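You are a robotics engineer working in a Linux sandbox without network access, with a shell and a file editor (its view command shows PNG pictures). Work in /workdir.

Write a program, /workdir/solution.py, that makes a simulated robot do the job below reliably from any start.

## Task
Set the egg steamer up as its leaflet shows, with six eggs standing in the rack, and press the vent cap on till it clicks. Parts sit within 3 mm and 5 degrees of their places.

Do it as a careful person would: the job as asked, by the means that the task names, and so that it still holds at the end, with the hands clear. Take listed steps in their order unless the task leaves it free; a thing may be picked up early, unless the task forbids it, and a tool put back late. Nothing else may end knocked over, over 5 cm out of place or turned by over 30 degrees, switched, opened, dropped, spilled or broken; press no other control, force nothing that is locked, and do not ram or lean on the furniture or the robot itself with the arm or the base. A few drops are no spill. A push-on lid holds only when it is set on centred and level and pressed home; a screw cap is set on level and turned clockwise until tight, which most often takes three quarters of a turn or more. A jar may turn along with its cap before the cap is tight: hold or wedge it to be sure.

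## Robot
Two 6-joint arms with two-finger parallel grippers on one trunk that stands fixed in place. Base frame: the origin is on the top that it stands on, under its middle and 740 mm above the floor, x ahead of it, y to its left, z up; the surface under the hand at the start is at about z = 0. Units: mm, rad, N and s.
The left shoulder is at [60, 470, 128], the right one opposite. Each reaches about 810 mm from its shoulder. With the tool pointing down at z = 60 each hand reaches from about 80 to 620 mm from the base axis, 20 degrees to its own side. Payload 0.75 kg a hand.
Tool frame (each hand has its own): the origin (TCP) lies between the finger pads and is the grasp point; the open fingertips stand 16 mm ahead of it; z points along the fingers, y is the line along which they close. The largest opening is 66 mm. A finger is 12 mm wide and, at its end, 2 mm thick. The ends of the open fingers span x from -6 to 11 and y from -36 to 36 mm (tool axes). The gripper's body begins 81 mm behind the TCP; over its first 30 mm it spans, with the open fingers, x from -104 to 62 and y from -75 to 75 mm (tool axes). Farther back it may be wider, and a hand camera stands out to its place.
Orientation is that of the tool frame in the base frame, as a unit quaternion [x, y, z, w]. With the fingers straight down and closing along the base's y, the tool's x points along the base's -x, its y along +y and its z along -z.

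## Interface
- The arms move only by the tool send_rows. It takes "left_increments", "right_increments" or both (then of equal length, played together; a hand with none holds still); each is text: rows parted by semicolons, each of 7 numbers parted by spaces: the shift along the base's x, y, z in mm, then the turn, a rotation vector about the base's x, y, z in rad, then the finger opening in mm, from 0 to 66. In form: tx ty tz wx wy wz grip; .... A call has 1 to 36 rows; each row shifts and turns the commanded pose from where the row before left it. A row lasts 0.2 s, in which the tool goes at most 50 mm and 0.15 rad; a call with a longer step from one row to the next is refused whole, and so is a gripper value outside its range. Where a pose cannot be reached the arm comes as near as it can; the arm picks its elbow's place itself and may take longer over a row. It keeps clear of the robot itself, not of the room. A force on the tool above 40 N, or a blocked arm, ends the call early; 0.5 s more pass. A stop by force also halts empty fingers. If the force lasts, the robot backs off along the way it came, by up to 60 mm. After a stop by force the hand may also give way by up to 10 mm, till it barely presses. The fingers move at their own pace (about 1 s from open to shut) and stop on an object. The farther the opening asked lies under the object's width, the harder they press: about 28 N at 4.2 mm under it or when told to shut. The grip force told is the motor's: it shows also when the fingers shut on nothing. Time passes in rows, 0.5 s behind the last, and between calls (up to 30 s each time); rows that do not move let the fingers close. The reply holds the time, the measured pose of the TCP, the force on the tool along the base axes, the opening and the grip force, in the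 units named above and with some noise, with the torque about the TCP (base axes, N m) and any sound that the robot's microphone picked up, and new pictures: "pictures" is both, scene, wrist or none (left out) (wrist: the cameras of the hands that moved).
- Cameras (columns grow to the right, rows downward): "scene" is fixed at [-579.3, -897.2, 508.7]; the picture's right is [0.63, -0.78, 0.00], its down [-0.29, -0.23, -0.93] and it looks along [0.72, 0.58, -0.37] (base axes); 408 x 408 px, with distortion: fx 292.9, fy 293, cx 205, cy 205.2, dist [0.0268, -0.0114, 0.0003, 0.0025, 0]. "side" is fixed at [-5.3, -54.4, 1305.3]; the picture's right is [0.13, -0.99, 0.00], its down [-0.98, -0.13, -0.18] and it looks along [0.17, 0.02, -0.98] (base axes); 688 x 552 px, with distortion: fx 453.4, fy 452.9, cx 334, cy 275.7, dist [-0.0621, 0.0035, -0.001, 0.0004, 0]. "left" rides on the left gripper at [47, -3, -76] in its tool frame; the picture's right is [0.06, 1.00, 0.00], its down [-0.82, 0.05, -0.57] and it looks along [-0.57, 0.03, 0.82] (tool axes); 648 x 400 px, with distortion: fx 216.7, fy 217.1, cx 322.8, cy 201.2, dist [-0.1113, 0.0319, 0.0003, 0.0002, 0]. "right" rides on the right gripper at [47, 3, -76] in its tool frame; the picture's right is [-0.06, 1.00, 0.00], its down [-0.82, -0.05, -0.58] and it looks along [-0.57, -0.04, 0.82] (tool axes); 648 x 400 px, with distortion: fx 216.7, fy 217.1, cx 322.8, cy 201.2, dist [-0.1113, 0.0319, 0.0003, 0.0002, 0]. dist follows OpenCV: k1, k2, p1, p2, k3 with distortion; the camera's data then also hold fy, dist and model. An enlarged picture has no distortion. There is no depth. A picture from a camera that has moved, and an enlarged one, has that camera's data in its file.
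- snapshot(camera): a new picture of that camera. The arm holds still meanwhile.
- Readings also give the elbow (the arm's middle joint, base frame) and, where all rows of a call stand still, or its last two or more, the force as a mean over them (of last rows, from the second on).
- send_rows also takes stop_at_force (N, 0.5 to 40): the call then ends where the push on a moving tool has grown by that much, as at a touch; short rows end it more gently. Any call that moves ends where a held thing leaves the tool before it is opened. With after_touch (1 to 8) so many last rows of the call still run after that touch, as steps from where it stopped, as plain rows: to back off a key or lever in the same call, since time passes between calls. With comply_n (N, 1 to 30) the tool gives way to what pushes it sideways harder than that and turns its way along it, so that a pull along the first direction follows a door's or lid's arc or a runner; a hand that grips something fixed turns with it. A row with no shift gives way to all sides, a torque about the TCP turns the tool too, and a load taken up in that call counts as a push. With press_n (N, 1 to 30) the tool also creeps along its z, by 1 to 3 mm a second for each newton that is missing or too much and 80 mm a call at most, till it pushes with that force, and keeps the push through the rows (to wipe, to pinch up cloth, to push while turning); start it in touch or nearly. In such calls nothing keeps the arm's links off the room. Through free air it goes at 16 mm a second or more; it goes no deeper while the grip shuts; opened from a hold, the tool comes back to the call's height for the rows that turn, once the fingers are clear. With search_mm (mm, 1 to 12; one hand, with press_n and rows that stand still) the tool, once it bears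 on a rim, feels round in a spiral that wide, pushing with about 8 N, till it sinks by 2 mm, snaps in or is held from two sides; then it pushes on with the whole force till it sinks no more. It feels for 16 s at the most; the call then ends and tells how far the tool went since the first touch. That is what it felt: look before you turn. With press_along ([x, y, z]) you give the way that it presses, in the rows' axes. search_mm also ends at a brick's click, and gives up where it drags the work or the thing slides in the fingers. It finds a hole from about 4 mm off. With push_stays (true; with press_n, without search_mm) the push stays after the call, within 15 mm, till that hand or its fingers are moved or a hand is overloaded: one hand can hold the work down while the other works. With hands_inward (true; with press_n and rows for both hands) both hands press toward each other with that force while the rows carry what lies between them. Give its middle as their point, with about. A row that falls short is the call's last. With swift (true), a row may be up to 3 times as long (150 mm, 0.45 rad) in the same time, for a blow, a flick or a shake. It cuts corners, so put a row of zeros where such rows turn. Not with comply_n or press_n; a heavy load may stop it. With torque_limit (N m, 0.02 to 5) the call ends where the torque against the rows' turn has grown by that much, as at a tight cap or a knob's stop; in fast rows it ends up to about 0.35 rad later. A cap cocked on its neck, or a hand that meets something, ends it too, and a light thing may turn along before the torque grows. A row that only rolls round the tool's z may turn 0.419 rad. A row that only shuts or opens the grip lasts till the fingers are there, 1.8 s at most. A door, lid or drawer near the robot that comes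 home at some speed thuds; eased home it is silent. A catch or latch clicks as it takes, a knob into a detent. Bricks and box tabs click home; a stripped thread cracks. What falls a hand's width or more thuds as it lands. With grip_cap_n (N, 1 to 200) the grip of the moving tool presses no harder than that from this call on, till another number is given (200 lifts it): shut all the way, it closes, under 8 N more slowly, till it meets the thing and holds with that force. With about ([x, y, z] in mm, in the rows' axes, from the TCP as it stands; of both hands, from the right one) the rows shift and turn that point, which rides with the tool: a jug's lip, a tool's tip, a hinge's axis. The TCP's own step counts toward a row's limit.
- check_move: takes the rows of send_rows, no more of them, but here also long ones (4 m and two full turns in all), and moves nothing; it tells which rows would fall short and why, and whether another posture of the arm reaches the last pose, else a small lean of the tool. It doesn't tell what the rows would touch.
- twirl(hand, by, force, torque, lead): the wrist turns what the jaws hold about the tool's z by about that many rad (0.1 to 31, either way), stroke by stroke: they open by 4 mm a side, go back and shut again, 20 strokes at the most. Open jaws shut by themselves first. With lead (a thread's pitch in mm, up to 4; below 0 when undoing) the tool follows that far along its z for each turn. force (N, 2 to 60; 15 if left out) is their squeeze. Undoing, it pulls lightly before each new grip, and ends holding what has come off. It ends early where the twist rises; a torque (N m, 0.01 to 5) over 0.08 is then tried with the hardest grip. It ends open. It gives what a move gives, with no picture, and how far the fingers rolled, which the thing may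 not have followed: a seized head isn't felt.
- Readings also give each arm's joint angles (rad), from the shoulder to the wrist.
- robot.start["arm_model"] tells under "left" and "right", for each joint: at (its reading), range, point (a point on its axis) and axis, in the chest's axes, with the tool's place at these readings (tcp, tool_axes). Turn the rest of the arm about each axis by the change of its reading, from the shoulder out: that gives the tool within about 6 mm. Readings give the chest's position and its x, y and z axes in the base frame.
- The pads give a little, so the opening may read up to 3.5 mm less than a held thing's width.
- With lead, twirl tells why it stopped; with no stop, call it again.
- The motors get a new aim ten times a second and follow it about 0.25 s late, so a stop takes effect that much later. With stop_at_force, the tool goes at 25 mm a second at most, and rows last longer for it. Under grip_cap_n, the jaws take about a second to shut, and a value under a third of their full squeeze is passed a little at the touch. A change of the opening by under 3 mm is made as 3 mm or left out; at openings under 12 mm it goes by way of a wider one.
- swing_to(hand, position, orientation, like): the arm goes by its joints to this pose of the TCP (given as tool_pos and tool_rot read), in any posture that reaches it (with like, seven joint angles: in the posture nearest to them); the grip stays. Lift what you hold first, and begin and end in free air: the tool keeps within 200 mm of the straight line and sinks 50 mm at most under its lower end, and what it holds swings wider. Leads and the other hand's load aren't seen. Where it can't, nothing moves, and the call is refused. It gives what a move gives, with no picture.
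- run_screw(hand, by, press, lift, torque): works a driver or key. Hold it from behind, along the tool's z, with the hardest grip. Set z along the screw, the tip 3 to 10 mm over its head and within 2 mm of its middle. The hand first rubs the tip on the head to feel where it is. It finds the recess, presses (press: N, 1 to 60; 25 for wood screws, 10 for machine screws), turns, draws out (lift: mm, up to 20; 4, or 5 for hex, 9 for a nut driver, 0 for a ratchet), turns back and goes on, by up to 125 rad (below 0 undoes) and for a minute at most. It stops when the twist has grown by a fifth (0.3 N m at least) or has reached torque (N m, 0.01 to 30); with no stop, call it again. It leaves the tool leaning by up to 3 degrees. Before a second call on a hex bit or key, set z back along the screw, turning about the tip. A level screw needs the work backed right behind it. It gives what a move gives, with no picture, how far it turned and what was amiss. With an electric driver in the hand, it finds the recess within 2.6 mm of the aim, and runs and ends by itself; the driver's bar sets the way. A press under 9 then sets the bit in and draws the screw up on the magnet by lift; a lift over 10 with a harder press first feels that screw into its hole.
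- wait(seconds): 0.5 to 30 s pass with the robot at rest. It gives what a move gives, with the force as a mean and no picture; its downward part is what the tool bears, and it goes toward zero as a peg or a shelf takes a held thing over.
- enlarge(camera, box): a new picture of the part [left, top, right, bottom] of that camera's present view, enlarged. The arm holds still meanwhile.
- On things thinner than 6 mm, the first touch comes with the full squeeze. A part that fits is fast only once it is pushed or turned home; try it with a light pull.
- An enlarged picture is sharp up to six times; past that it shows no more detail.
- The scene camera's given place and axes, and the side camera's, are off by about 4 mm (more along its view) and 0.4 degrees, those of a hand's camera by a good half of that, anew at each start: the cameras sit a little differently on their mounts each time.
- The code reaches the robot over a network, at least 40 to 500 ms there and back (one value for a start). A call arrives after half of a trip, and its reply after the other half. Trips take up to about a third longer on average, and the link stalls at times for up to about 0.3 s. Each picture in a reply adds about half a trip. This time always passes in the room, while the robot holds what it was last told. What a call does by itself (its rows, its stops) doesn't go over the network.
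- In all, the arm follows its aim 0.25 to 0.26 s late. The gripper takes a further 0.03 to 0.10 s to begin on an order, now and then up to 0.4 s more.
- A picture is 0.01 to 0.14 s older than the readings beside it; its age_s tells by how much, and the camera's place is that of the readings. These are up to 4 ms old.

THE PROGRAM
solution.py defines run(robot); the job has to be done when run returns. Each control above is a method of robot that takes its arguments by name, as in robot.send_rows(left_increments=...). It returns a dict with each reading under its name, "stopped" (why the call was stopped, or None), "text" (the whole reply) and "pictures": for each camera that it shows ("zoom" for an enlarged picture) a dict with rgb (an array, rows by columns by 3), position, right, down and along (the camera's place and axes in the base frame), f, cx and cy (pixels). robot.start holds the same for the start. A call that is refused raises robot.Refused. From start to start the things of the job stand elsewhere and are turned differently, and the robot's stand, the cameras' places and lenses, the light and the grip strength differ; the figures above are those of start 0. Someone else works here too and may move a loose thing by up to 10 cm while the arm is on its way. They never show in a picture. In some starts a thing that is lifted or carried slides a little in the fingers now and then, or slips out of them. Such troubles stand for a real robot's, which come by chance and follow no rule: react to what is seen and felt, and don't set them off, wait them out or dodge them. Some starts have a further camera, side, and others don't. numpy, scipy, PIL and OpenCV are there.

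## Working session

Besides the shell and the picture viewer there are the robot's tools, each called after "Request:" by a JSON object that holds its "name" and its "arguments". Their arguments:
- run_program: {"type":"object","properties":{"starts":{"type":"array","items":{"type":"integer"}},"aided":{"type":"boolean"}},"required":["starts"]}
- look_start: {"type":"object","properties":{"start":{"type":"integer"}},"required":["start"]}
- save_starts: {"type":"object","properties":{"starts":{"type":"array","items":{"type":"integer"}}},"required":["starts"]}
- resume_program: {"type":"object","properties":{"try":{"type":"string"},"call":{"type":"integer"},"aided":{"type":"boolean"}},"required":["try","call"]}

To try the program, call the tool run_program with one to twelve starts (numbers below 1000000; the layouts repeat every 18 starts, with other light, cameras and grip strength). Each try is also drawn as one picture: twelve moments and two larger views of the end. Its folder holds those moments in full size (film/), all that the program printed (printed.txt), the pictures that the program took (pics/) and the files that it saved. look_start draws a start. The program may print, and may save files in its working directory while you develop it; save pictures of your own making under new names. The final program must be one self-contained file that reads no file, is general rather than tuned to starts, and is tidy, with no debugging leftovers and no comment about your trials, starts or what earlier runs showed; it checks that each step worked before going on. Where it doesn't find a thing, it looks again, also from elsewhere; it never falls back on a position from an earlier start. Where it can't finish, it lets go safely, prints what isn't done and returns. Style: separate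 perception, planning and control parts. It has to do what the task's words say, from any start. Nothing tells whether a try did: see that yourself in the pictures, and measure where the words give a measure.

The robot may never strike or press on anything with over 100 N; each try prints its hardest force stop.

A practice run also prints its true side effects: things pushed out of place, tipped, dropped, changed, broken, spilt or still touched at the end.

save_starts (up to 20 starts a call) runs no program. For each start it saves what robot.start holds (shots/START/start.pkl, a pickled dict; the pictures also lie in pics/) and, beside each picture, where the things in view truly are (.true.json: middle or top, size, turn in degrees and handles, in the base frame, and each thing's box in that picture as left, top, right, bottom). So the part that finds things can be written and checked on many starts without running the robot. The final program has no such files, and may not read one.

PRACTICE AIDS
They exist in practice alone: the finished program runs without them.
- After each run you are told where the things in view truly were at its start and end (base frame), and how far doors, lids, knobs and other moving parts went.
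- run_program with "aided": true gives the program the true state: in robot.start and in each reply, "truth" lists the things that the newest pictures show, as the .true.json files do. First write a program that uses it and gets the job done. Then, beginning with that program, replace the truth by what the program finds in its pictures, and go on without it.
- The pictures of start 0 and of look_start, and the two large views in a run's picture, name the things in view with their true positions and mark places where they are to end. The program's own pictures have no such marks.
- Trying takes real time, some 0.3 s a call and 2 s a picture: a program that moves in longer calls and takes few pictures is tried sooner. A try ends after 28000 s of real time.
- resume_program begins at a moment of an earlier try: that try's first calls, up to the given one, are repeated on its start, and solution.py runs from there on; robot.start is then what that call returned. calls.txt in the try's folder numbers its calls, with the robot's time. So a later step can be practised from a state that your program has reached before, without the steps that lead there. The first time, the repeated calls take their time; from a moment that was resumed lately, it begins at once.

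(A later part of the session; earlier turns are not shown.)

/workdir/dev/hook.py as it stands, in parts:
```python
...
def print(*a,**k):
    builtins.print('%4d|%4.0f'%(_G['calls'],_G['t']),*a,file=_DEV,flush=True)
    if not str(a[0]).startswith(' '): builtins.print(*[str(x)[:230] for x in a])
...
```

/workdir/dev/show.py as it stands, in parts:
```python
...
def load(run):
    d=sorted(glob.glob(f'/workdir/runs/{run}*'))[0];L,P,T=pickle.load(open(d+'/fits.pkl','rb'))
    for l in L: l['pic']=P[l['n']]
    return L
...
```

```bash
cd /workdir; cat src/50_control.py; tail -125 runs/042_start250009/calls.txt | cut -c1-260
```

```text
# =============================================================================
# Control
# =============================================================================

class Mishap(Exception):
    """A step went wrong in a way that another try may mend."""


def joint_path(corners, steps):
    """Postures from each of some postures to the next, in so many steps."""
    return np.vstack([np.linspace(a, b, steps, endpoint=False)
                      for a, b in zip(corners, corners[1:])] + corners[-1:])


class Hand:
    """Moves one arm, making up for the sag and the friction of its joints.

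    A joint stays put until its command has crossed a dead band, so each aim lies half
    that band beyond the goal. `command` is the pose that the robot is thought to hold.
    """

    SAG = (0.015, 0.0083, 0.005)            # of the pitch joints, per unit of their load
    SAG_AT_REST = (0.011, 0.008, 0.0)       # less, as friction holds a sinking joint up
    STILL_ROWS = 3                          # rows in which the joints catch up
    RUN_UP = 9.0                            # height from which a pose is approached anew
    ROW = "%.1f %.1f %.1f %.3f %.3f %.3f %.1f"

    def __init__(self, robot, world, name):
        self.robot, self.world, self.name = robot, world, name
        self.arm = world.arms[name]
        self.linkage = self.arm.linkage
        self.command = self._command_at_rest()
        self.opening, self.push = 66.0, 0.0
        self.sounds, self.lost_load = "", False

    def _command_at_rest(self):
        return self.linkage.tool(self.arm.q - self.arm.loads(self.arm.q) @ self.SAG_AT_REST)

    def _read(self, reply):
        reading = pose(Rotation.from_quat(reply[self.name + "_tool_rot"]).as_matrix(),
                       reply[self.name + "_tool_pos"])
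        self.world.arm_moved(self.name, self.linkage.solve(reading))
        self.arm.opening = reply[self.name + "_width"]
        self.push = reply[self.name + "_contact_force"][2]
        self.sounds += str(reply.get("heard") or "")
        self.lost_load |= "left the tool" in str(reply["stopped"])

    def _row(self, command):
        """The row that leads on to a command, in the whole steps that the robot takes."""
        step = twist_between(self.command, command)
        step = np.r_[step[:3].round(1), step[3:].round(3)]
        self.command = nudged(self.command, step)
        return self.ROW % (*step, self.opening)

    def _send(self, commands, **options):
        """Play one row for each commanded pose; a call that ends early is a mishap."""
        for first in range(0, len(commands), 36):
            before = self.command
            rows = ";".join(map(self._row, commands[first:first + 36]))
            try:
                reply = self.robot.send_rows(**{self.name + "_increments": rows}, **options)
            except self.robot.Refused as refusal:
                self.command = before
                raise Mishap("a move of the %s hand was refused: %s" % (self.name, refusal))
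            self._read(reply)
            if reply["stopped"] or "out of reach" in reply["text"] or "short by" in reply["text"]:
                self.command = self._command_at_rest()
                reason = (reply["stopped"] or "out of reach").split(";")[0]
                raise Mishap("the %s hand was %s" % (self.name, reason))

    def _aim(self, q, sense):
        """The joint commands that bring the joints to `q` if they turn in the given senses."""
        loads = self.arm.loads(q)
        band = 1e-3 * np.array([2.4, 2.3 + 9.2 * abs(loads[1, 0]), 6.3, 2.0, 2.6, 2.6])
        return q - loads @ self.SAG + sense * band

    def _paced(self, aims, pace):
        """Poses along a path of joint commands, easing in and out; pace in mm a row."""
        path = joint_path([self.linkage.solve(self.command)] + aims, 12)
        poses = [self.linkage.tool(q) for q in path]
        steps = np.array([twist_between(a, b) for a, b in zip(poses, poses[1:])])
        sizes = np.maximum(np.linalg.norm(steps[:, :3], axis=1) / pace,
                           np.linalg.norm(steps[:, 3:], axis=1) / min(0.13, pace / 200))
        along = np.r_[0, np.cumsum(sizes + 1e-9)]
        speeds = np.r_[0.4, np.ones(int(np.ceil(max(0, along[-1] - 1.1)))), 0.55, 0.15,
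                       np.zeros(self.STILL_ROWS)]
        marks = np.cumsum(speeds) / speeds.sum() * along[-1]
        return [self.linkage.tool(q)
                for q in np.transpose([np.interp(marks, along, joint) for joint in path.T])]

    def may_follow(self, tools, opening):
        """Whether the robot would go through true tool poses without shying from its own body."""
        aims = [self._aim(self.arm.solve(tool), 0) for tool in tools]
        path = joint_path([self.linkage.solve(self.command)] + aims, 36 // len(tools))
        poses = [self.linkage.tool(q) for q in path]
        rows = ";".join(self.ROW % (*twist_between(a, b), opening)
                        for a, b in zip(poses, poses[1:]))
        try:
            return "body" not in self.robot.check_move(**{self.name + "_increments": rows})["text"]
        except self.robot.Refused:
            return True

    def follow(self, tools, pace):
        """Go through true tool poses, and learn from where the arm comes to rest."""
        last, aims = self.arm.q, []
        for q in map(self.arm.solve, tools):
            moving = np.abs(q - last) > 0.001
            aims.append(self._aim(q, np.sign(q - last) * moving))
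            last = np.where(moving, q, last)
        self._send(self._paced(aims, pace))
        miss, most = twist_between(self.arm.tool(q), self.arm.tool()), np.repeat([2.5, 0.012], 3)
        self.command = nudged(self.command, 0.4 * np.clip(miss, -most, most))
        if np.abs(miss / most).max() > 8:
            raise Mishap("the %s hand did not get where it was sent" % self.name)

    def straight(self, goal, pace=15.0):
        """Go to a true tool pose along a straight line."""
        start = self.arm.tool()
        way = twist_between(start, goal)
        shares = np.linspace(0, 1, 2 + int(np.linalg.norm(way[:3]) / 20))[1:]
        self.follow([nudged(start, share * way) for share in shares], pace)

    def settle(self, goal, across, up, tries, pace=15.0, point=(0, 0, 0)):
        """Come down to a pose, anew if need be, till `point` (tool frame) is close to its place."""
        self.straight(goal, pace)
        for _ in range(tries - 1):
            miss = apply(self.arm.tool(), point) - apply(goal, point)
            if np.hypot(*miss[:2]) < across and abs(miss[2]) < up:
                break
            if miss[2] > 7 and self.push > 9:
                self.straight(shifted(goal, 25 * UP), pace)
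                raise Mishap("the %s hand came down on something" % self.name)
            self.follow([shifted(goal, self.RUN_UP * UP), goal], pace)

    def drag(self, goal):
        """Slide what is held to a pose close by, pulling harder as long as it lags."""
        for _ in range(5):
            self.straight(goal, 3)
            if distance(self.arm.tool(), goal) < 0.4:
                break

    def bed_in(self, goal):
        """Sink slowly to a pose and move once round it, so that what is held finds its groove."""
        self.straight(goal, 4)
        angles = np.arange(7) * np.pi / 3
        self.follow([shifted(goal, turn_z(angle) @ (1.5, 0, 0)) for angle in angles] + [goal], 2.5)

    def set_fingers(self, opening, force=200):
        self.opening, self.lost_load = opening, False
        self._send([self.command], grip_cap_n=force)

    def holds(self, kind):
        return not self.lost_load and GRIPS[kind].fits(self.arm.opening)

    def heard(self, *sounds):
        return any(sound in self.sounds for sound in sounds)

    def press(self, force):
        """Push down ever harder, up to a force, and ease off. Returns whether something clicked."""
        start, height = self.command, self.arm.tool()[2, 3]
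        self.sounds = ""
        for depth in np.arange(4, 70, 4):
            self._send([shifted(start, (lag - depth) * UP) for lag in (2, 0, 0, 0, 0)])
            if self.heard("snap", "click") or self.push > force:
                break
        sunk = height - self.arm.tool()[2, 3]
        self._send([shifted(start, -way * UP) for way in np.linspace(depth, sunk, 6)]
                   + [shifted(start, -sunk * UP)] * self.STILL_ROWS)
        return self.heard("snap", "click")


359 781.8 s enlarge
360 790.2 s send_rows
361 792.4 s send_rows
362 792.5 s enlarge
363 794.9 s send_rows
364 795.0 s snapshot
365 797.5 s send_rows
366 800.3 s send_rows
367 803.1 s send_rows
368 805.9 s send_rows
369 806.1 s snapshot
370 808.7 s send_rows
371 808.8 s snapshot
372 811.7 s send_rows
373 814.5 s send_rows
374 817.4 s send_rows
375 820.2 s send_rows
376 820.3 s snapshot
377 821.9 s send_rows
378 824.5 s send_rows
379 826.8 s send_rows
380 826.9 s enlarge
381 831.5 s send_rows
382 831.6 s enlarge
383 832.8 s send_rows
384 835.2 s send_rows
385 835.3 s enlarge
386 837.6 s send_rows
387 840.2 s send_rows
388 842.9 s send_rows
389 844.1 s send_rows
390 846.9 s send_rows
391 847.0 s enlarge
392 852.0 s send_rows
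393 852.1 s enlarge
394 855.3 s send_rows
395 855.4 s enlarge
396 858.8 s send_rows
397 861.2 s send_rows
398 861.4 s enlarge
399 863.5 s send_rows
400 866.1 s send_rows
401 869.0 s send_rows
402 869.1 s enlarge
403 875.9 s send_rows
404 876.0 s enlarge
405 877.3 s send_rows
406 879.9 s send_rows
407 880.0 s enlarge
408 883.3 s send_rows
409 886.7 s send_rows
410 886.8 s snapshot
411 887.5 s enlarge
412 891.6 s send_rows
413 891.7 s enlarge
414 893.0 s send_rows
415 895.0 s send_rows
416 897.6 s send_rows
417 901.8 s send_rows
418 905.5 s send_rows
419 905.6 s snapshot
420 906.1 s enlarge
421 910.3 s send_rows
422 910.5 s enlarge
423 911.5 s send_rows
424 913.4 s send_rows
425 916.1 s send_rows
426 918.5 s send_rows
427 918.6 s enlarge
428 919.5 s send_rows
429 921.3 s send_rows
430 923.9 s send_rows
431 926.1 s send_rows
432 926.2 s enlarge
433 927.4 s send_rows
434 929.4 s send_rows
435 932.0 s send_rows
436 934.2 s send_rows
437 934.3 s enlarge
438 935.5 s send_rows
439 937.4 s send_rows
440 940.0 s send_rows
441 942.3 s send_rows
442 942.4 s enlarge
443 943.6 s send_rows
444 945.6 s send_rows
445 948.3 s send_rows
446 950.4 s send_rows
447 950.5 s enlarge
448 951.7 s send_rows
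449 953.7 s send_rows
450 956.3 s send_rows
451 958.6 s send_rows
452 958.8 s enlarge
453 959.7 s send_rows
454 961.5 s send_rows
455 964.2 s send_rows
456 966.4 s send_rows
457 966.5 s enlarge
458 967.6 s send_rows
459 969.8 s send_rows
460 972.4 s send_rows
461 974.5 s send_rows
462 974.7 s enlarge
463 975.9 s send_rows
464 978.4 s send_rows
465 981.0 s send_rows
466 983.3 s send_rows
467 983.4 s enlarge
468 984.5 s send_rows
469 986.4 s send_rows
470 989.0 s send_rows
471 990.4 s send_rows
472 992.8 s send_rows
473 994.9 s send_rows
474 995.0 s enlarge
475 996.1 s send_rows
476 998.3 s send_rows
477 1000.9 s send_rows
478 1003.0 s send_rows
479 1003.1 s enlarge
480 1004.3 s send_rows
481 1006.5 s send_rows
482 1009.1 s send_rows
483 1015.1 s send_rows
```

View /workdir/runs/042_start250009/film.png

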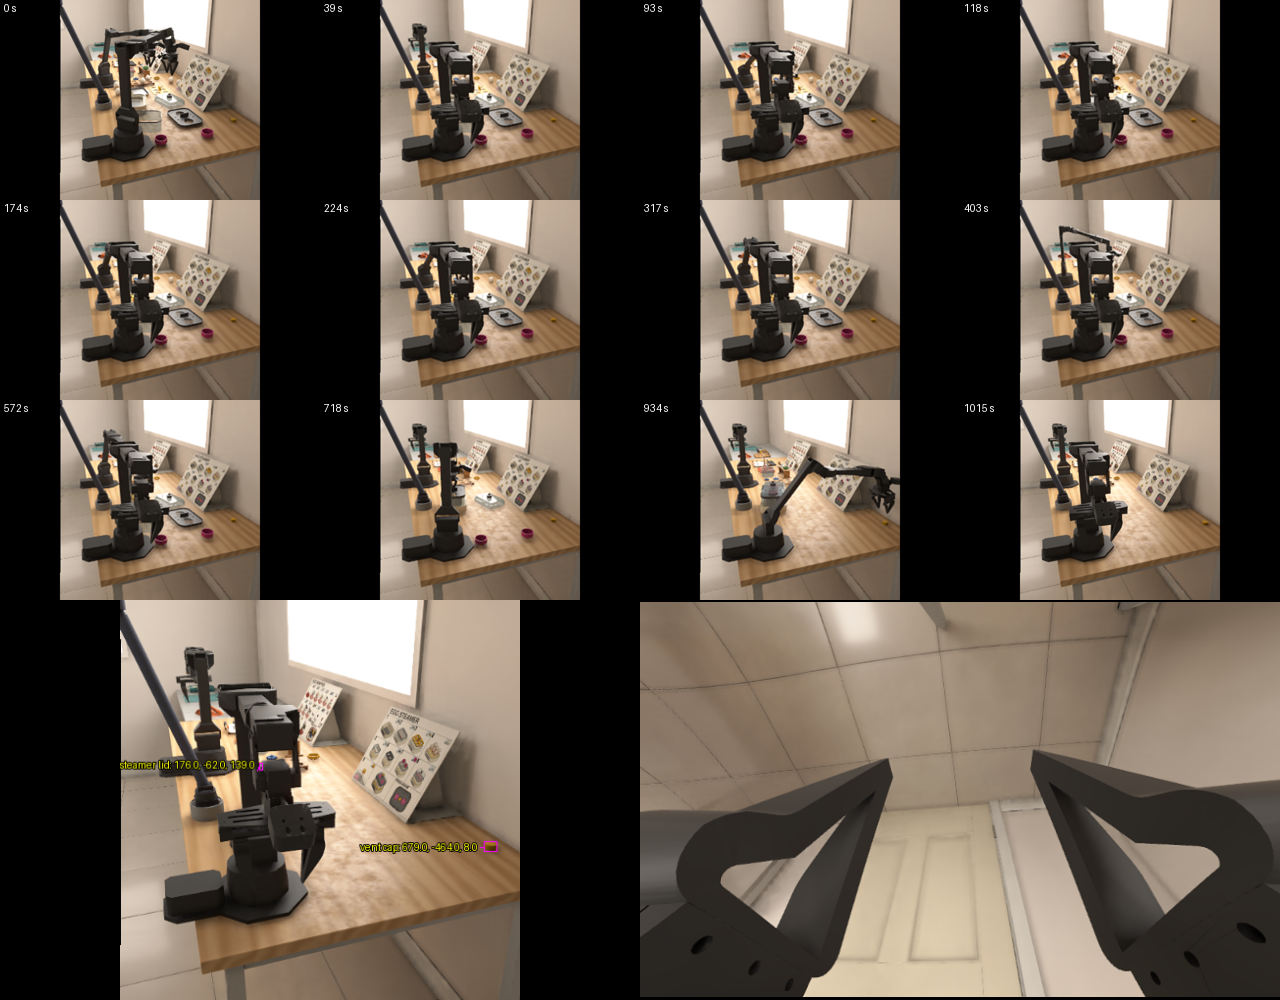

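```bash
cd /workdir; ls runs/042_start250009/film; python - <<'E'
import json,glob,numpy as np
for f in sorted(glob.glob('runs/042_start250009/pics/*.json'))[-26:]:
    d=json.load(open(f)); 
    print(f.split('/')[-1], np.round(d['position'],0), np.round(d['along'],2), np.round(d['right'],2), round(d.get('f',0)))
E
cat src/25_world.py | head -150; grep -n "def hand_skin" -A32 src/*.py; grep -n "^TABLE" src/*.py
```

```text
00_0s.png
01_39s.png
02_93s.png
03_118s.png
04_174s.png
05_224s.png
06_317s.png
07_403s.png
08_572s.png
09_718s.png
10_934s.png
11_1015s.png
428_zoom.json [ 395. -107.  229.] [ 0.24  0.49 -0.84] [-0.84  0.54  0.08] 342
431_zoom.json [ 394. -105.  165.] [ 0.24  0.49 -0.84] [-0.83  0.55  0.08] 289
438_zoom.json [ 394. -107.  178.] [ 0.24  0.49 -0.84] [-0.83  0.55  0.08] 259
440_zoom.json [150. -90. 313.] [ 0.43  0.24 -0.87] [-0.45  0.89  0.02] 259
442_zoom.json [148. -93. 268.] [ 0.44  0.23 -0.87] [-0.43  0.9   0.02] 259
445_zoom.json [148. -92. 250.] [ 0.43  0.24 -0.87] [-0.44  0.9   0.03] 259
449_zoom.json [ 176. -110.  346.] [ 0.13  0.52 -0.84] [-0.93  0.35  0.07] 356
451_zoom.json [ 572. -416.  193.] [ 0.66 -0.   -0.75] [0.08 0.99 0.07] 875
454_zoom.json [ 592. -417.  106.] [ 0.64 -0.01 -0.77] [0.09 0.99 0.07] 700
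458_right.json [ 425. -440.  453.] [ 0.68  0.08 -0.73] [-0.06  1.    0.06] 217
459_zoom.json [ 425. -440.  453.] [ 0.68  0.08 -0.73] [-0.06  1.    0.06] 1277
461_zoom.json [ 589. -461.  182.] [ 0.77 -0.01 -0.64] [0.08 0.99 0.08] 870
467_right.json [ 420. -470.  453.] [ 0.68  0.03 -0.74] [0.02 1.   0.06] 217
468_zoom.json [ 420. -470.  454.] [ 0.68  0.03 -0.74] [0.02 1.   0.06] 1308
470_zoom.json [ 588. -464.  182.] [ 0.76 -0.01 -0.65] [0.09 0.99 0.08] 872
475_zoom.json [ 595. -465.  160.] [ 0.75 -0.01 -0.66] [0.08 0.99 0.08] 847
480_zoom.json [ 593. -466.  159.] [ 0.75 -0.01 -0.66] [0.09 0.99 0.08] 859
486_zoom.json [ 592. -466.  158.] [ 0.74 -0.01 -0.67] [0.09 0.99 0.08] 860
491_zoom.json [ 593. -466.  162.] [ 0.75 -0.01 -0.67] [0.09 0.99 0.09] 856
496_zoom.json [ 591. -465.  162.] [ 0.75 -0.01 -0.66] [0.09 0.99 0.09] 867
501_zoom.json [ 594. -465.  162.] [ 0.74 -0.01 -0.67] [0.09 0.99 0.09] 856
506_zoom.json [ 594. -465.  161.] [ 0.75 -0.01 -0.66] [0.09 0.99 0.08] 855
511_zoom.json [ 591. -466.  156.] [ 0.75 -0.01 -0.67] [0.08 0.99 0.09] 863
516_zoom.json [ 591. -466.  158.] [ 0.75 -0.01 -0.66] [0.09 0.99 0.09] 860
524_zoom.json [ 593. -466.  164.] [ 0.75 -0.01 -0.66] [0.08 0.99 0.08] 865
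529_zoom.json [ 592. -466.  160.] [ 0.75 -0.01 -0.66] [0.09 0.99 0.08] 858
# =============================================================================
# Perception: the estimate of the world
# =============================================================================

class Thing:
    """One part. `local` is its pose in the tool frame of its `holder` (an arm), in the
    frame of the `support` (a thing) on which it is seated, or else in the base frame."""

    def __init__(self, kind, slot):
        self.kind, self.slot = kind, slot
        self.local = self.holder = self.support = None

    def parent_pose(self):
        if self.holder:
            return self.holder.tool()
        return self.support.pose() if self.support else pose()

    def pose(self):
        return self.parent_pose() @ self.local

    def points(self):
        return apply(self.pose(), self.kind.skin)

    def as_gripped(self, edges):
        """An outline (n x 6) as it looks now: a soft part is flattened between the fingers."""
        if not (self.holder and self.kind.soft):
            return edges
        across = self.local[1, :3]
        squeeze = 1 - (self.holder.opening + 0.7) / (2 * self.kind.radius)
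        flatten = np.eye(3) - squeeze * np.outer(across, across)
        return np.c_[edges[:, :3] @ flatten, unit(edges[:, 3:] @ flatten)]


class ArmEstimate:
    """Where one arm's tool and camera truly are, given its joint readings.

    The errors are slices of the filter's state: offsets of the joints, their sag
    under gravity, the seat of the arm and of its camera, and a residue that is
    forgotten as the arm travels.
    """

    JOINTS, SAG, MOUNT, CAMERA, RESIDUE = (slice(0, 6), slice(6, 9), slice(9, 15),
                                           slice(15, 21), slice(21, 27))
    RESIDUE_SIGMA = np.array([0.5, 0.5, 0.5, 0.003, 0.003, 0.002])
    SIGMA = np.r_[[0.025] * 6, [0.012] * 3, [1.5] * 3, [0.004] * 3, [2.5] * 3, [0.004] * 3,
                  RESIDUE_SIGMA]

    def __init__(self, start, hand, errors, slot):
        self.linkage = Linkage(start, hand)
        self.errors, self.slot = errors, slot
        self.residue_slot = slice(slot.start + self.RESIDUE.start, slot.stop)
        given = Picture(hand, start["pictures"][hand]).given
        self.camera_seat = inverse(self.linkage.start_tool) @ given
        self.q = self.linkage.solve(self.linkage.start_tool)
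        self.opening = start[hand + "_width"]

    @staticmethod
    def loads(q):
        """Rough gravity torque on the three pitch joints, as a 6 x 3 matrix."""
        upper, fore = np.sin(q[1]), np.sin(q[1] + q[2])
        hand = fore * np.cos(q[4]) + np.cos(q[1] + q[2]) * np.sin(q[4]) * np.cos(q[3])
        loads = np.zeros((6, 3))
        loads[1, 0], loads[2, 1], loads[4, 2] = upper + 0.7 * fore, fore + 0.3 * hand, hand
        return loads

    def _true_joints(self, q):
        return q + self.errors[self.JOINTS] + self.loads(q) @ self.errors[self.SAG]

    def _mount(self):
        shoulder = pose(origin=self.linkage.shoulder)
        return nudged(shoulder, self.errors[self.MOUNT]) @ inverse(shoulder)

    def tool(self, q=None):
        joints = self._true_joints(self.q if q is None else q)
        return nudged(self._mount() @ self.linkage.tool(joints), self.errors[self.RESIDUE])

    def camera(self, q=None):
        return self.tool(q) @ nudged(self.camera_seat, self.errors[self.CAMERA])

    def solve(self, tool):
        """The joint readings at which the tool truly has this pose, as far as the joints go."""
        tool = inverse(self._mount()) @ nudged(tool, -self.errors[self.RESIDUE])
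        q = joints = self.linkage.solve(tool)
        for _ in range(2):
            q = q + joints - self._true_joints(q)
        return np.clip(q, *(self.linkage.limits + (0.04, -0.04)).T)

    def tool_slopes(self, point):
        """Twist of the tool, about a point, for a unit change of each error."""
        origin = self.tool()[:3, 3]
        joints = lever(origin, point) @ self.linkage.jacobian(self._true_joints(self.q))
        return np.c_[joints, joints @ self.loads(self.q), lever(self.linkage.shoulder, point),
                     np.zeros((6, 6)), lever(origin, point)]

    def camera_slopes(self, point):
        slopes = self.tool_slopes(point)
        slopes[:, self.CAMERA] = lever(self.camera()[:3, 3], point) @ in_parent_axes(self.tool())
        return slopes


class World:
    """Kalman filter over the errors of arms and fixed cameras and the poses of things."""

    MOST_THINGS = 24
    FIXED_CAMERA_SIGMA = np.array([5, 5, 8, 0.007, 0.007, 0.007])

    def __init__(self, start):
        arm_size = len(ArmEstimate.SIGMA)
        sigmas = np.r_[ArmEstimate.SIGMA, ArmEstimate.SIGMA, self.FIXED_CAMERA_SIGMA,
                       self.FIXED_CAMERA_SIGMA, np.ones(6 * self.MOST_THINGS)]
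        self.errors, self.covariance = np.zeros(len(sigmas)), np.diag(sigmas ** 2)
        self.arms = {}
        for number, hand in enumerate(("left", "right")):
            slot = slice(number * arm_size, (number + 1) * arm_size)
            self.arms[hand] = ArmEstimate(start, hand, self.errors[slot], slot)
        slots = [slice(i, i + 6) for i in range(2 * arm_size, len(sigmas), 6)]
        self.fixed_cameras = {"side": slots[0], "scene": slots[1]}
        self.free_slots = slots[2:]
        self.things = []

    # ---- bookkeeping

    def add(self, kind, frame, doubt):
        thing = Thing(kind, self.free_slots.pop())
        self.things.append(thing)
        self.restart(thing, frame, doubt)
        return thing

    def forget(self, thing):
        self.things.remove(thing)
        self.free_slots.append(thing.slot)

    def restart(self, thing, local, doubt, holder=None, support=None):
        """Give a thing a new pose that owes nothing to earlier pictures."""
        thing.local, thing.holder, thing.support = local, holder, support
        self.covariance[thing.slot], self.covariance[:, thing.slot] = 0, 0
        self.covariance[thing.slot, thing.slot] = doubt

    def loosen(self, thing, doubt):
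        self.covariance[thing.slot, thing.slot] += doubt

    def unsettle(self, hand):
        """Allow for an arm being farther from its estimate than is usual."""
        arm = self.arms[hand]
        self.covariance[arm.residue_slot, arm.residue_slot] += np.diag((3 * arm.RESIDUE_SIGMA) ** 2)

    def jostle(self):
        """Allow for the steamer, and the rack that lies loose in it, having been touched."""
        for thing in self.steamer():
            if thing.kind in (BASE, RACK):
src/10_models.py:234:def hand_skin(opening):
src/10_models.py-235-    """Points on the fingers and the gripper's body, in the tool frame."""
src/10_models.py-236-    points = []
src/10_models.py-237-    for side, back in itertools.product((-1, 1), (*range(0, 60, 4), 65, 75, 85)):
src/10_models.py-238-        corners = finger_corners(side, opening, back)
src/10_models.py-239-        points += [corners, (corners[:2] + corners[2:]) / 2]
src/10_models.py-240-    boxes = (((-25, 0, 25), np.linspace(-75, 75, 7), (-81, -110)),      # rail
src/10_models.py-241-             ((45, 62), (-10, 10), (-72, -95)),                         # hand camera
src/10_models.py-242-             ((-60, -82, -104), (-25, 0, 25), (-95, -140)),             # camera bracket
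src/10_models.py-243-             ((-35, 35), (-35, 35), (-150, -200)))                      # wrist
src/10_models.py-244-    return np.vstack(points + [list(itertools.product(*box)) for box in boxes])
src/10_models.py-245-
src/10_models.py-246-
src/10_models.py-247-class Linkage:
src/10_models.py-248-    """Kinematics of one arm: waist, shoulder, elbow, forearm roll, pitch, tool roll.
src/10_models.py-249-
src/10_models.py-250-    The angles are those of a z-y-y-z-y-z chain that points straight up at zero.
src/10_models.py-251-    """
src/10_models.py-252-
src/10_models.py-253-    def __init__(self, start, hand):
src/10_models.py-254-        model = start["arm_model"][hand]
src/10_models.py-255-        moving = [0, 1, 3, 4, 5, 6]
src/10_models.py-256-        chest = np.round(start["chest position"])
src/10_models.py-257-        points = np.array(model["point"])[moving] + chest
src/10_models.py-258-        self.start_tool = pose(Rotation.from_matrix(np.transpose(model["tool_axes"])).as_matrix(),
src/10_models.py-259-                               model["tcp"] + chest)
src/10_models.py-260-        self.shoulder = points[1]
src/10_models.py-261-        chain = [points[1], points[2], points[4], self.start_tool[:3, 3]]
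src/10_models.py-262-        self.lengths = np.linalg.norm(np.diff(chain, axis=0), axis=1)
src/10_models.py-263-        self.limits = np.array(model["range"])[moving]
src/10_models.py-264-        bias = self.solve(self.start_tool) - np.array(model["at"])[moving]
src/10_models.py-265-        self.limits[[1, 2, 4]] += bias[[1, 2, 4], None]
src/10_models.py-266-
src/22_finding.py:5:TABLE = np.array([(-90.0, -840.0), (720.0, 840.0)])     # corners of the area that is searched
```

```bash
cd /workdir; python - <<'E'
from PIL import Image
r='runs/042_start250009/'
ims=[Image.open(r+p).convert('RGB') for p in ['film/10_934s.png','pics/467_right.png','pics/451_zoom.png','pics/454_zoom.png','pics/470_zoom.png','pics/475_zoom.png']]
print([i.size for i in ims])
W=Image.new('RGB',(1400,1000))
W.paste(ims[0].resize((int(ims[0].width*600/ims[0].height),600)),(0,0))
W.paste(ims[1],(740,0))
for k,i in enumerate(ims[2:]):
    i.thumbnail((345,390)); W.paste(i,(350*k,605))
W.save('tmp/m0.png')
E
```

```text
[(640, 400), (648, 400), (648, 398), (648, 398), (648, 398), (648, 398)]
```

View /workdir/tmp/m0.png

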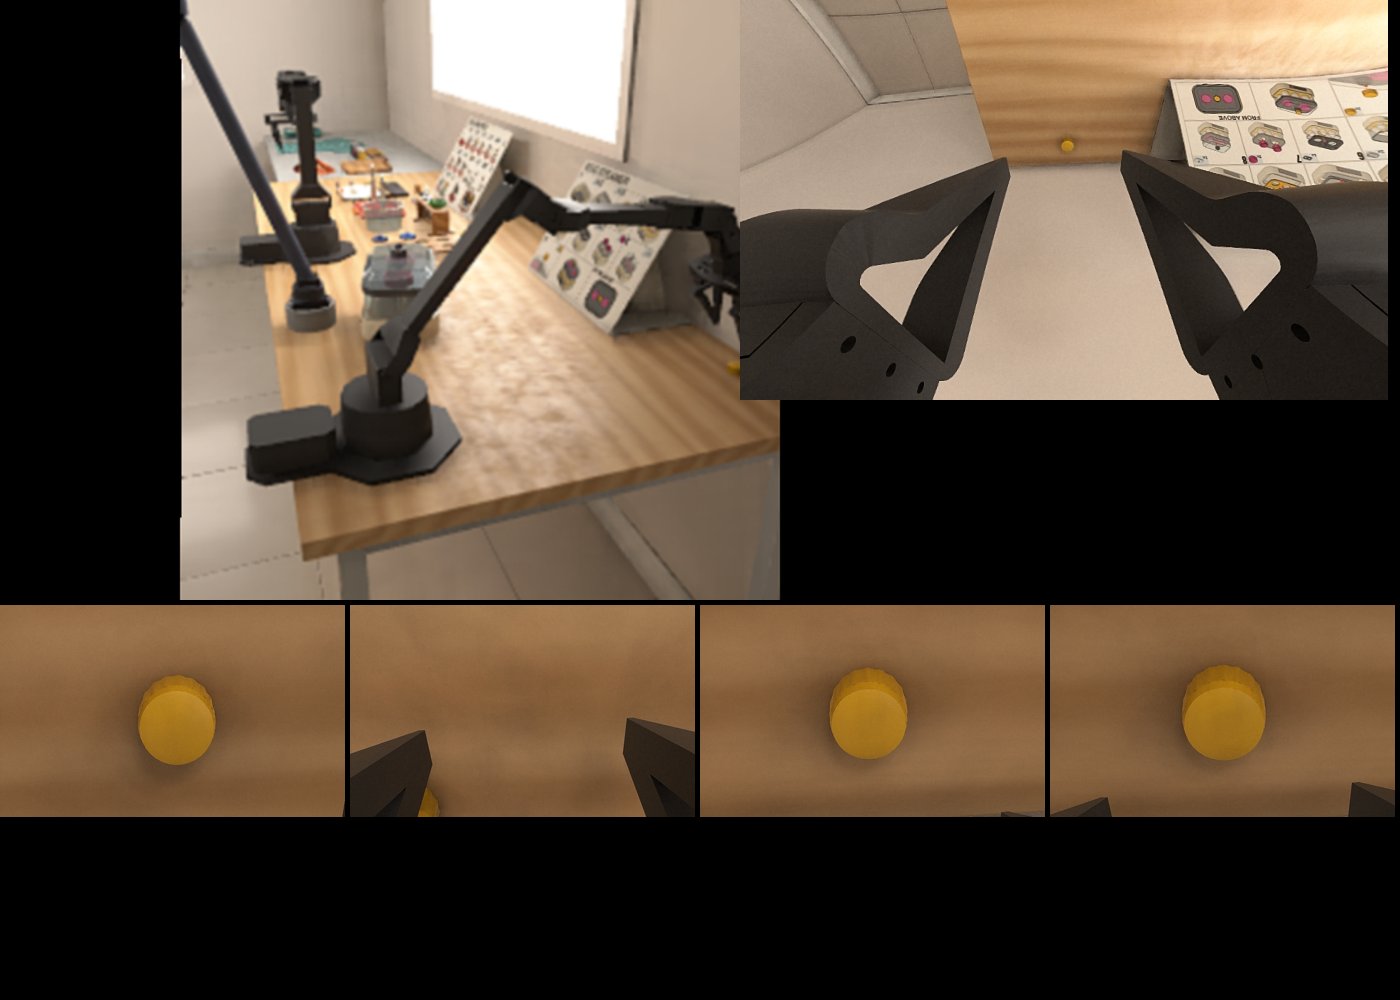

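```bash
cd /workdir; python - <<'E'
import json,numpy as np,cv2
from PIL import Image
r='runs/042_start250009/pics/'
d=json.load(open(r+'467_right.json')); print(d)
im=np.array(Image.open(r+'467_right.png').convert('RGB')).astype(int)
K=np.array([[d['f'],0,d['cx']],[0,d.get('fy',d['f']),d['cy']],[0,0,1]])
R=np.array([d['right'],d['down'],d['along']]).T
def ground(u,v,z=0):
    p=cv2.undistortPoints(np.array([[[u,v]]],float),K,np.array(d['dist']))[0,0]
    ray=R@np.r_[p,1]; t=(z-d['position'][2])/ray[2]; return np.array(d['position'])+t*ray
print('cap',ground(327,146,8))
for u in (290,310,350,370):
    print(u,[tuple(im[v,u]) for v in range(160,172,2)])
    print(ground(u,165),ground(u,167))
E
ls shots; ls shots/7 shots/7/pics; sed -n 1,60p src/30_eyes.py | head -5; grep -n "wall\|Wall" src/*.py | head
```

```text
{'position': [419.6, -469.6, 453.4], 'right': [0.0248, 0.9978, 0.062], 'down': [0.7373, -0.0602, 0.6728], 'along': [0.675, 0.0289, -0.7372], 'f': 216.7, 'cx': 322.8, 'cy': 201.2, 'fy': 217.1, 'dist': [-0.1113, 0.0319, 0.0003, 0.0002, 0], 'model': 'radial', 'age_s': 0.025}
cap [ 658.20950429 -438.32077786    8.        ]
290 [(np.int64(128), np.int64(91), np.int64(57)), (np.int64(122), np.int64(87), np.int64(55)), (np.int64(129), np.int64(98), np.int64(69)), (np.int64(119), np.int64(99), np.int64(82)), (np.int64(133), np.int64(115), np.int64(98)), (np.int64(153), np.int64(134), np.int64(113))]
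[ 708.4489903  -529.16827009    0.        ] [ 714.22547193 -529.87686437    0.        ]
310 [(np.int64(123), np.int64(87), np.int64(52)), (np.int64(125), np.int64(89), np.int64(57)), (np.int64(113), np.int64(87), np.int64(64)), (np.int64(118), np.int64(101), np.int64(85)), (np.int64(141), np.int64(125), np.int64(107)), (np.int64(157), np.int64(138), np.int64(118))]
[ 7.11856315e+02 -4.80321724e+02 -5.68434189e-14] [ 7.17685034e+02 -4.80689517e+02  5.68434189e-14]
350 [(np.int64(125), np.int64(89), np.int64(57)), (np.int64(115), np.int64(89), np.int64(65)), (np.int64(125), np.int64(107), np.int64(93)), (np.int64(137), np.int64(120), np.int64(105)), (np.int64(149), np.int64(132), np.int64(114)), (np.int64(165), np.int64(146), np.int64(126))]
[ 7.18183103e+02 -3.80851777e+02  5.68434189e-14] [ 724.14378152 -380.51365661    0.        ]
370 [(np.int64(120), np.int64(88), np.int64(57)), (np.int64(105), np.int64(85), np.int64(64)), (np.int64(125), np.int64(109), np.int64(95)), (np.int64(137), np.int64(120), np.int64(103)), (np.int64(152), np.int64(135), np.int64(116)), (np.int64(162), np.int64(141), np.int64(123))]
[ 721.1282625 -329.7044866    0.       ] [ 7.27169860e+02 -3.28993305e+02 -5.68434189e-14]
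0
1
10
1006
101
11
12
13
14
15
16
17
18
19
2
2007
202
28
3
30008
303
37
4
40009
404
46
5
500010
505
6
600011
7
700012
8
800013
9
900014
999999
shots/7:
pics
start.pkl

shots/7/pics:
000_left.json
000_left.png
000_left.true.json
000_right.json
000_right.png
000_right.true.json
000_scene.json
000_scene.png
000_scene.true.json
000_side.json
000_side.png
000_side.true.json
# =============================================================================
# Perception: looking for parts and at them
# =============================================================================

class Eyes:
src/10_models.py:32:    """The same outline, run the other way round: that of a wall which faces inward."""
src/10_models.py:107:    `edges` are the top edges of walls, `feet` their lower edges, `lathes` the profiles
src/40_planning.py:55:def wall_holds(offset, z, slant):
src/40_planning.py:56:    """Holds on the walls, best in the middle of a long one."""
src/40_planning.py:60:        wall_frame = pose(turn_z(quarter * np.pi / 2)) @ pose(
src/40_planning.py:62:        holds += [(wall_frame @ pose(turn_z(yaw)), cost + 8 * short) for yaw in HALVES]
src/40_planning.py:71:    DISH: Grip(wall_holds(18.5, 15, 0.24), 4, 1.6, 14, 13, drop=16.5),
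src/40_planning.py:75:    COLLAR: Grip(wall_holds(31.5, 45, 0.0), 8, 2.7, 28, 16, drop=10.0, sag=0.0006),
src/60_job.py:171:        if step.kind is COLLAR:     # midway in the groove between the base's wall and the rack
```

```bash
cd /workdir; cat shots/7/pics/*scene*.true.json | head -c 5000; echo; cat src/22_finding.py | sed -n 1,140p
```

```text
{"time_s": 0.0, "things": [{"name": "steamer base", "centre": [173.0, -60.0, 26.0], "size": [214.0, 158.0, 51.0], "yaw": -104.0, "tilt": 0, "foot_top_z": [0.0, 51.0], "box": [124, 223, 190, 261]}, {"name": "water dish", "centre": [268.0, 175.0, 10.0], "size": [169.0, 109.0, 19.0], "yaw": -89.0, "tilt": 0, "foot_top_z": [0.0, 19.0], "box": [107, 214, 157, 231]}, {"name": "egg rack", "centre": [425.0, 185.0, 17.0], "size": [186.0, 126.0, 34.0], "yaw": -92.0, "tilt": 0, "foot_top_z": [0.0, 34.0], "box": [137, 207, 187, 225]}, {"name": "clear collar", "centre": [166.0, -309.0, 30.0], "size": [199.0, 139.0, 60.0], "yaw": 161.0, "tilt": 0, "foot_top_z": [0.0, 60.0], "box": [174, 242, 241, 285]}, {"name": "upper tier", "centre": [404.0, -302.0, 18.0], "size": [203.0, 143.0, 35.0], "yaw": -86.0, "tilt": 0, "foot_top_z": [0.0, 35.0], "box": [228, 233, 297, 260]}, {"name": "omelette cup", "centre": [204.0, -486.0, 13.0], "size": [56.0, 56.0, 26.0], "yaw": 121.0, "tilt": 0, "foot_top_z": [0.0, 26.0], "box": [261, 272, 282, 288]}, {"name": "omelette cup", "centre": [430.0, -504.0, 13.0], "size": [56.0, 56.0, 26.0], "yaw": 48.0, "tilt": 0, "foot_top_z": [0.0, 26.0], "box": [312, 252, 332, 266]}, {"name": "steamer lid", "centre": [409.0, -59.0, 32.0], "size": [194.0, 134.0, 63.0], "yaw": 106.0, "tilt": 0, "foot_top_z": [0.0, 63.0], "box": [176, 214, 224, 240]}, {"name": "white egg", "centre": [131.0, 341.0, 28.0], "size": [43.0, 43.0, 56.0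], "yaw": 69.0, "tilt": 0, "foot_top_z": [0.0, 56.0], "box": [66, 211, 78, 226]}, {"name": "white egg", "centre": [569.0, 316.0, 28.0], "size": [43.0, 43.0, 56.0], "yaw": 87.0, "tilt": 0, "foot_top_z": [0.0, 56.0], "box": [161, 189, 171, 202]}, {"name": "white egg", "centre": [399.0, 404.0, 36.0], "size": [43.0, 43.0, 56.0], "yaw": 0.0, "tilt": 0, "foot_top_z": [8.0, 64.0], "box": [115, 191, 125, 202]}, {"name": "white egg", "centre": [117.0, 181.0, 28.0], "size": [43.0, 43.0, 56.0], "yaw": -17.0, "tilt": 0, "foot_top_z": [0.0, 56.0]}, {"name": "white egg", "centre": [340.0, 346.0, 36.0], "size": [43.0, 43.0, 56.0], "yaw": 0.0, "tilt": 0, "foot_top_z": [8.0, 64.0], "box": [112, 196, 123, 208]}, {"name": "white egg", "centre": [600.0, 229.0, 28.0], "size": [43.0, 43.0, 56.0], "yaw": -117.0, "tilt": 0, "foot_top_z": [0.0, 56.0], "box": [181, 191, 192, 205]}, {"name": "vent cap", "centre": [642.0, -415.0, 8.0], "size": [30.0, 30.0, 16.0], "yaw": -108.0, "tilt": 0, "foot_top_z": [0.0, 16.0], "box": [328, 234, 337, 240]}, {"name": "steamer leaflet", "centre": [639.0, -50.0, 133.0], "size": [420.0, 193.0, 265.0], "yaw": -90.0, "tilt": 0, "foot_top_z": [0.0, 265.0], "box": [189, 144, 308, 235]}]}
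# =============================================================================
# Perception: searching a picture
# =============================================================================

TABLE = np.array([(-90.0, -840.0), (720.0, 840.0)])     # corners of the area that is searched

# Bounds on log(red / green) and log(blue / green) for the small parts.
COLOURS = {EGG: ((-0.15, 0.2), (-0.3, 0.15)), CUP: ((0.5, 4), (0.1, 3)),
           CAP: ((-0.1, 0.55), (-4, -0.6))}


def level_grid(low, high, step, z):
    """Points (rows by columns by 3) that cover a level rectangle."""
    x, y = np.meshgrid(*(np.arange(a, b, step) for a, b in zip(low, high)))
    return np.dstack([x, y, np.full(x.shape, z)])


class Finder:
    """Finds likely places of level parts in a picture, redrawn as seen from above."""

    CELL, BORDER = 3.0, 50      # size of a cell of the map; blank cells round it

    def __init__(self, picture, camera_pose):
        self.picture, self.to_camera = picture, inverse(camera_pose)
        self.eye = camera_pose[:3, 3]
        grid = level_grid(*TABLE, 20, 0)
        steep = np.linalg.norm(grid - self.eye, axis=2) < 1.7 * self.eye[2]
        shown = grid[picture.shows(apply(self.to_camera, grid)) & steep][:, :2]
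        self.low, self.high = ((shown.min(0), shown.max(0) + 20) if len(shown)
                               else (TABLE[0], TABLE[0] + 20))

    def cast(self, points, z):
        """Where the lines of sight through points meet a level plane."""
        rays = points - self.eye
        return self.eye[:2] + rays[..., :2] * (z - self.eye[2]) / np.minimum(rays[..., 2:], -1)

    def from_above(self, z):
        """The picture's colours on a level plane in half cells, and where they are known."""
        points = apply(self.to_camera, level_grid(self.low, self.high, self.CELL / 2, z))
        known = cv2.erode(np.uint8(self.picture.shows(points)), np.ones((7, 7)))
        return sample(self.picture.rgb, self.picture.project(points)) * known[..., None], known

    def _directions(self, z):
        colours, known = self.from_above(z)
        field = direction_field(*edge_field(colours)) * cv2.erode(known, np.ones((9, 9)))[..., None]
        field = cv2.GaussianBlur(field, (0, 0), 1.7)[::2, ::2]
        return np.pad(field, ((self.BORDER,) * 2, (self.BORDER,) * 2, (0, 0)))

    def _template(self, kind, frame, z):
        """Cell offsets and directions of a part's outline, cast onto a level plane."""
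        edges = kind.outline(apply(inverse(frame), self.eye))
        edges = edges[::len(edges) // 70 + 1]
        flat = self.cast(apply(frame, [edges[:, :3], edges[:, :3] + 0.1 * edges[:, 3:]]), z)
        offsets = np.round((flat[0] - frame[:2, 3]) / self.CELL).astype(int)
        return (np.clip(offsets, -self.BORDER, self.BORDER),
                -doubled(unit(flat[1] - flat[0])).astype(np.float32) / len(edges))

    def places(self, kind, height, most):
        """The best (match, pose) pairs for a part whose origin is at `height`."""
        z = height + (np.median(kind.edges[:, 2]) if len(kind.edges) else 0)
        field = self._directions(z)
        shape = np.array(field.shape[:2]) - 2 * self.BORDER
        yaws = [0.0] if kind.round else np.arange(30) * np.pi / 30
        match = np.zeros((len(yaws), *shape), np.float32)
        patch = int((0.2 if kind.round else 0.45) * (self.eye[2] - z) / self.CELL)
        for row, column in itertools.product(*(range(0, n, patch) for n in shape)):
            size = np.minimum(patch, shape - (row, column))
            middle = self.low + self.CELL * (np.array([column, row]) + size[::-1] / 2)
            windows = np.lib.stride_tricks.sliding_window_view(field, size, (0, 1))
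            for layer, yaw in zip(match, yaws):
                offsets, directions = self._template(kind, pose(turn_z(yaw), (*middle, height)), z)
                columns, rows = (offsets + (column, row) + self.BORDER).T
                layer[row:row + size[0], column:column + size[1]] = np.tensordot(
                    directions, windows[rows, columns], 2)
        best = match.max(0)
        peaks = np.argwhere((best == cv2.dilate(best, np.ones((11, 11)))) & (best > 0.06))
        found = []
        for row, column in peaks[np.argsort(-best[tuple(peaks.T)])][:40 * most]:
            frame = pose(turn_z(yaws[match[:, row, column].argmax()]),
                         (*(self.low + self.CELL * np.array([column, row])), height))
            if len(found) < most and self.has_colour(kind, frame):
                found.append((best[row, column], frame))
        return found

    def has_colour(self, kind, frame):
        """Whether the middle of a small part, were it at this pose, has the part's colour."""
        if kind not in COLOURS:
            return True
        points = frame[:3, 3] + ring(0.55 * kind.radius, max(0, kind.top + kind.bottom - 6))[:, :3]
        points = apply(self.to_camera, points)
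        tones = np.log(sample(self.picture.rgb, self.picture.project(points)[None])[0] + 4.0)
        ratios = tones[:, ::2] - tones[:, 1:2]
        low, high = np.transpose(COLOURS[kind])
        fitting = ((ratios > low) & (ratios < high)).all(1) & self.picture.shows(points)
        if kind is EGG:
            fitting &= tones[:, 1] > np.log(0.8 * np.median(self.picture.rgb[::9, ::9, 1]) + 4)
        return fitting.mean() > 0.7


class Clutter:
    """A map of how much the table shows beside the known parts: 0 is bare, 1 crowded."""

    CELL = Finder.CELL / 2

    def __init__(self):
        shape = np.ceil((TABLE[1] - TABLE[0]) / self.CELL).astype(int)[::-1] + 20
        self.total, self.views = np.zeros(shape), np.zeros(shape)
        self.stand = None       # pose of the wooden egg stand, which hardly shows on wood

    def add(self, picture, world):
        """Take a picture in; what it shows counts for more than what earlier ones did."""
        finder, z = Finder(picture, world.camera_pose(picture)), 15.0
        colours, known = finder.from_above(z)
        if picture.camera in world.arms:
            points = level_grid(finder.low, finder.high, self.CELL, z)[known > 0]
            known[known > 0] = ~world.behind_fingers(picture.camera, points)
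        gradients, noise = edge_field(colours)
        busy = np.float32(np.linalg.norm(gradients, axis=2) > 2.5 * noise)
        busy *= cv2.erode(known, np.ones((9, 9)))
        for thing in world.things:
            cells = (finder.cast(thing.points(), z) - finder.low) / self.CELL
            hull = cv2.convexHull(np.int32(cells))
            cv2.fillPoly(busy, [hull], 0)
            cv2.polylines(busy, [hull], True, 0, 10)
        column, row = np.round((finder.low - TABLE[0]) / self.CELL).astype(int)
        part = np.s_[row:row + len(busy), column:column + busy.shape[1]]
        self.total[part] *= 1 - 0.3 * known
        self.views[part] *= 1 - 0.3 * known
        self.total[part] += np.minimum(3 * cv2.GaussianBlur(busy, (0, 0), 5), 1) * known
        self.views[part] += known

    def around(self, points):
        """Clutter under each point; what has never been seen counts as half crowded."""
        cells = ((np.clip(points[..., :2], *TABLE) - TABLE[0]) / self.CELL).astype(int)
        columns, rows = cells[..., 0], cells[..., 1]
        return (self.total[rows, columns] + 0.005) / (self.views[rows, columns] + 0.01)
```

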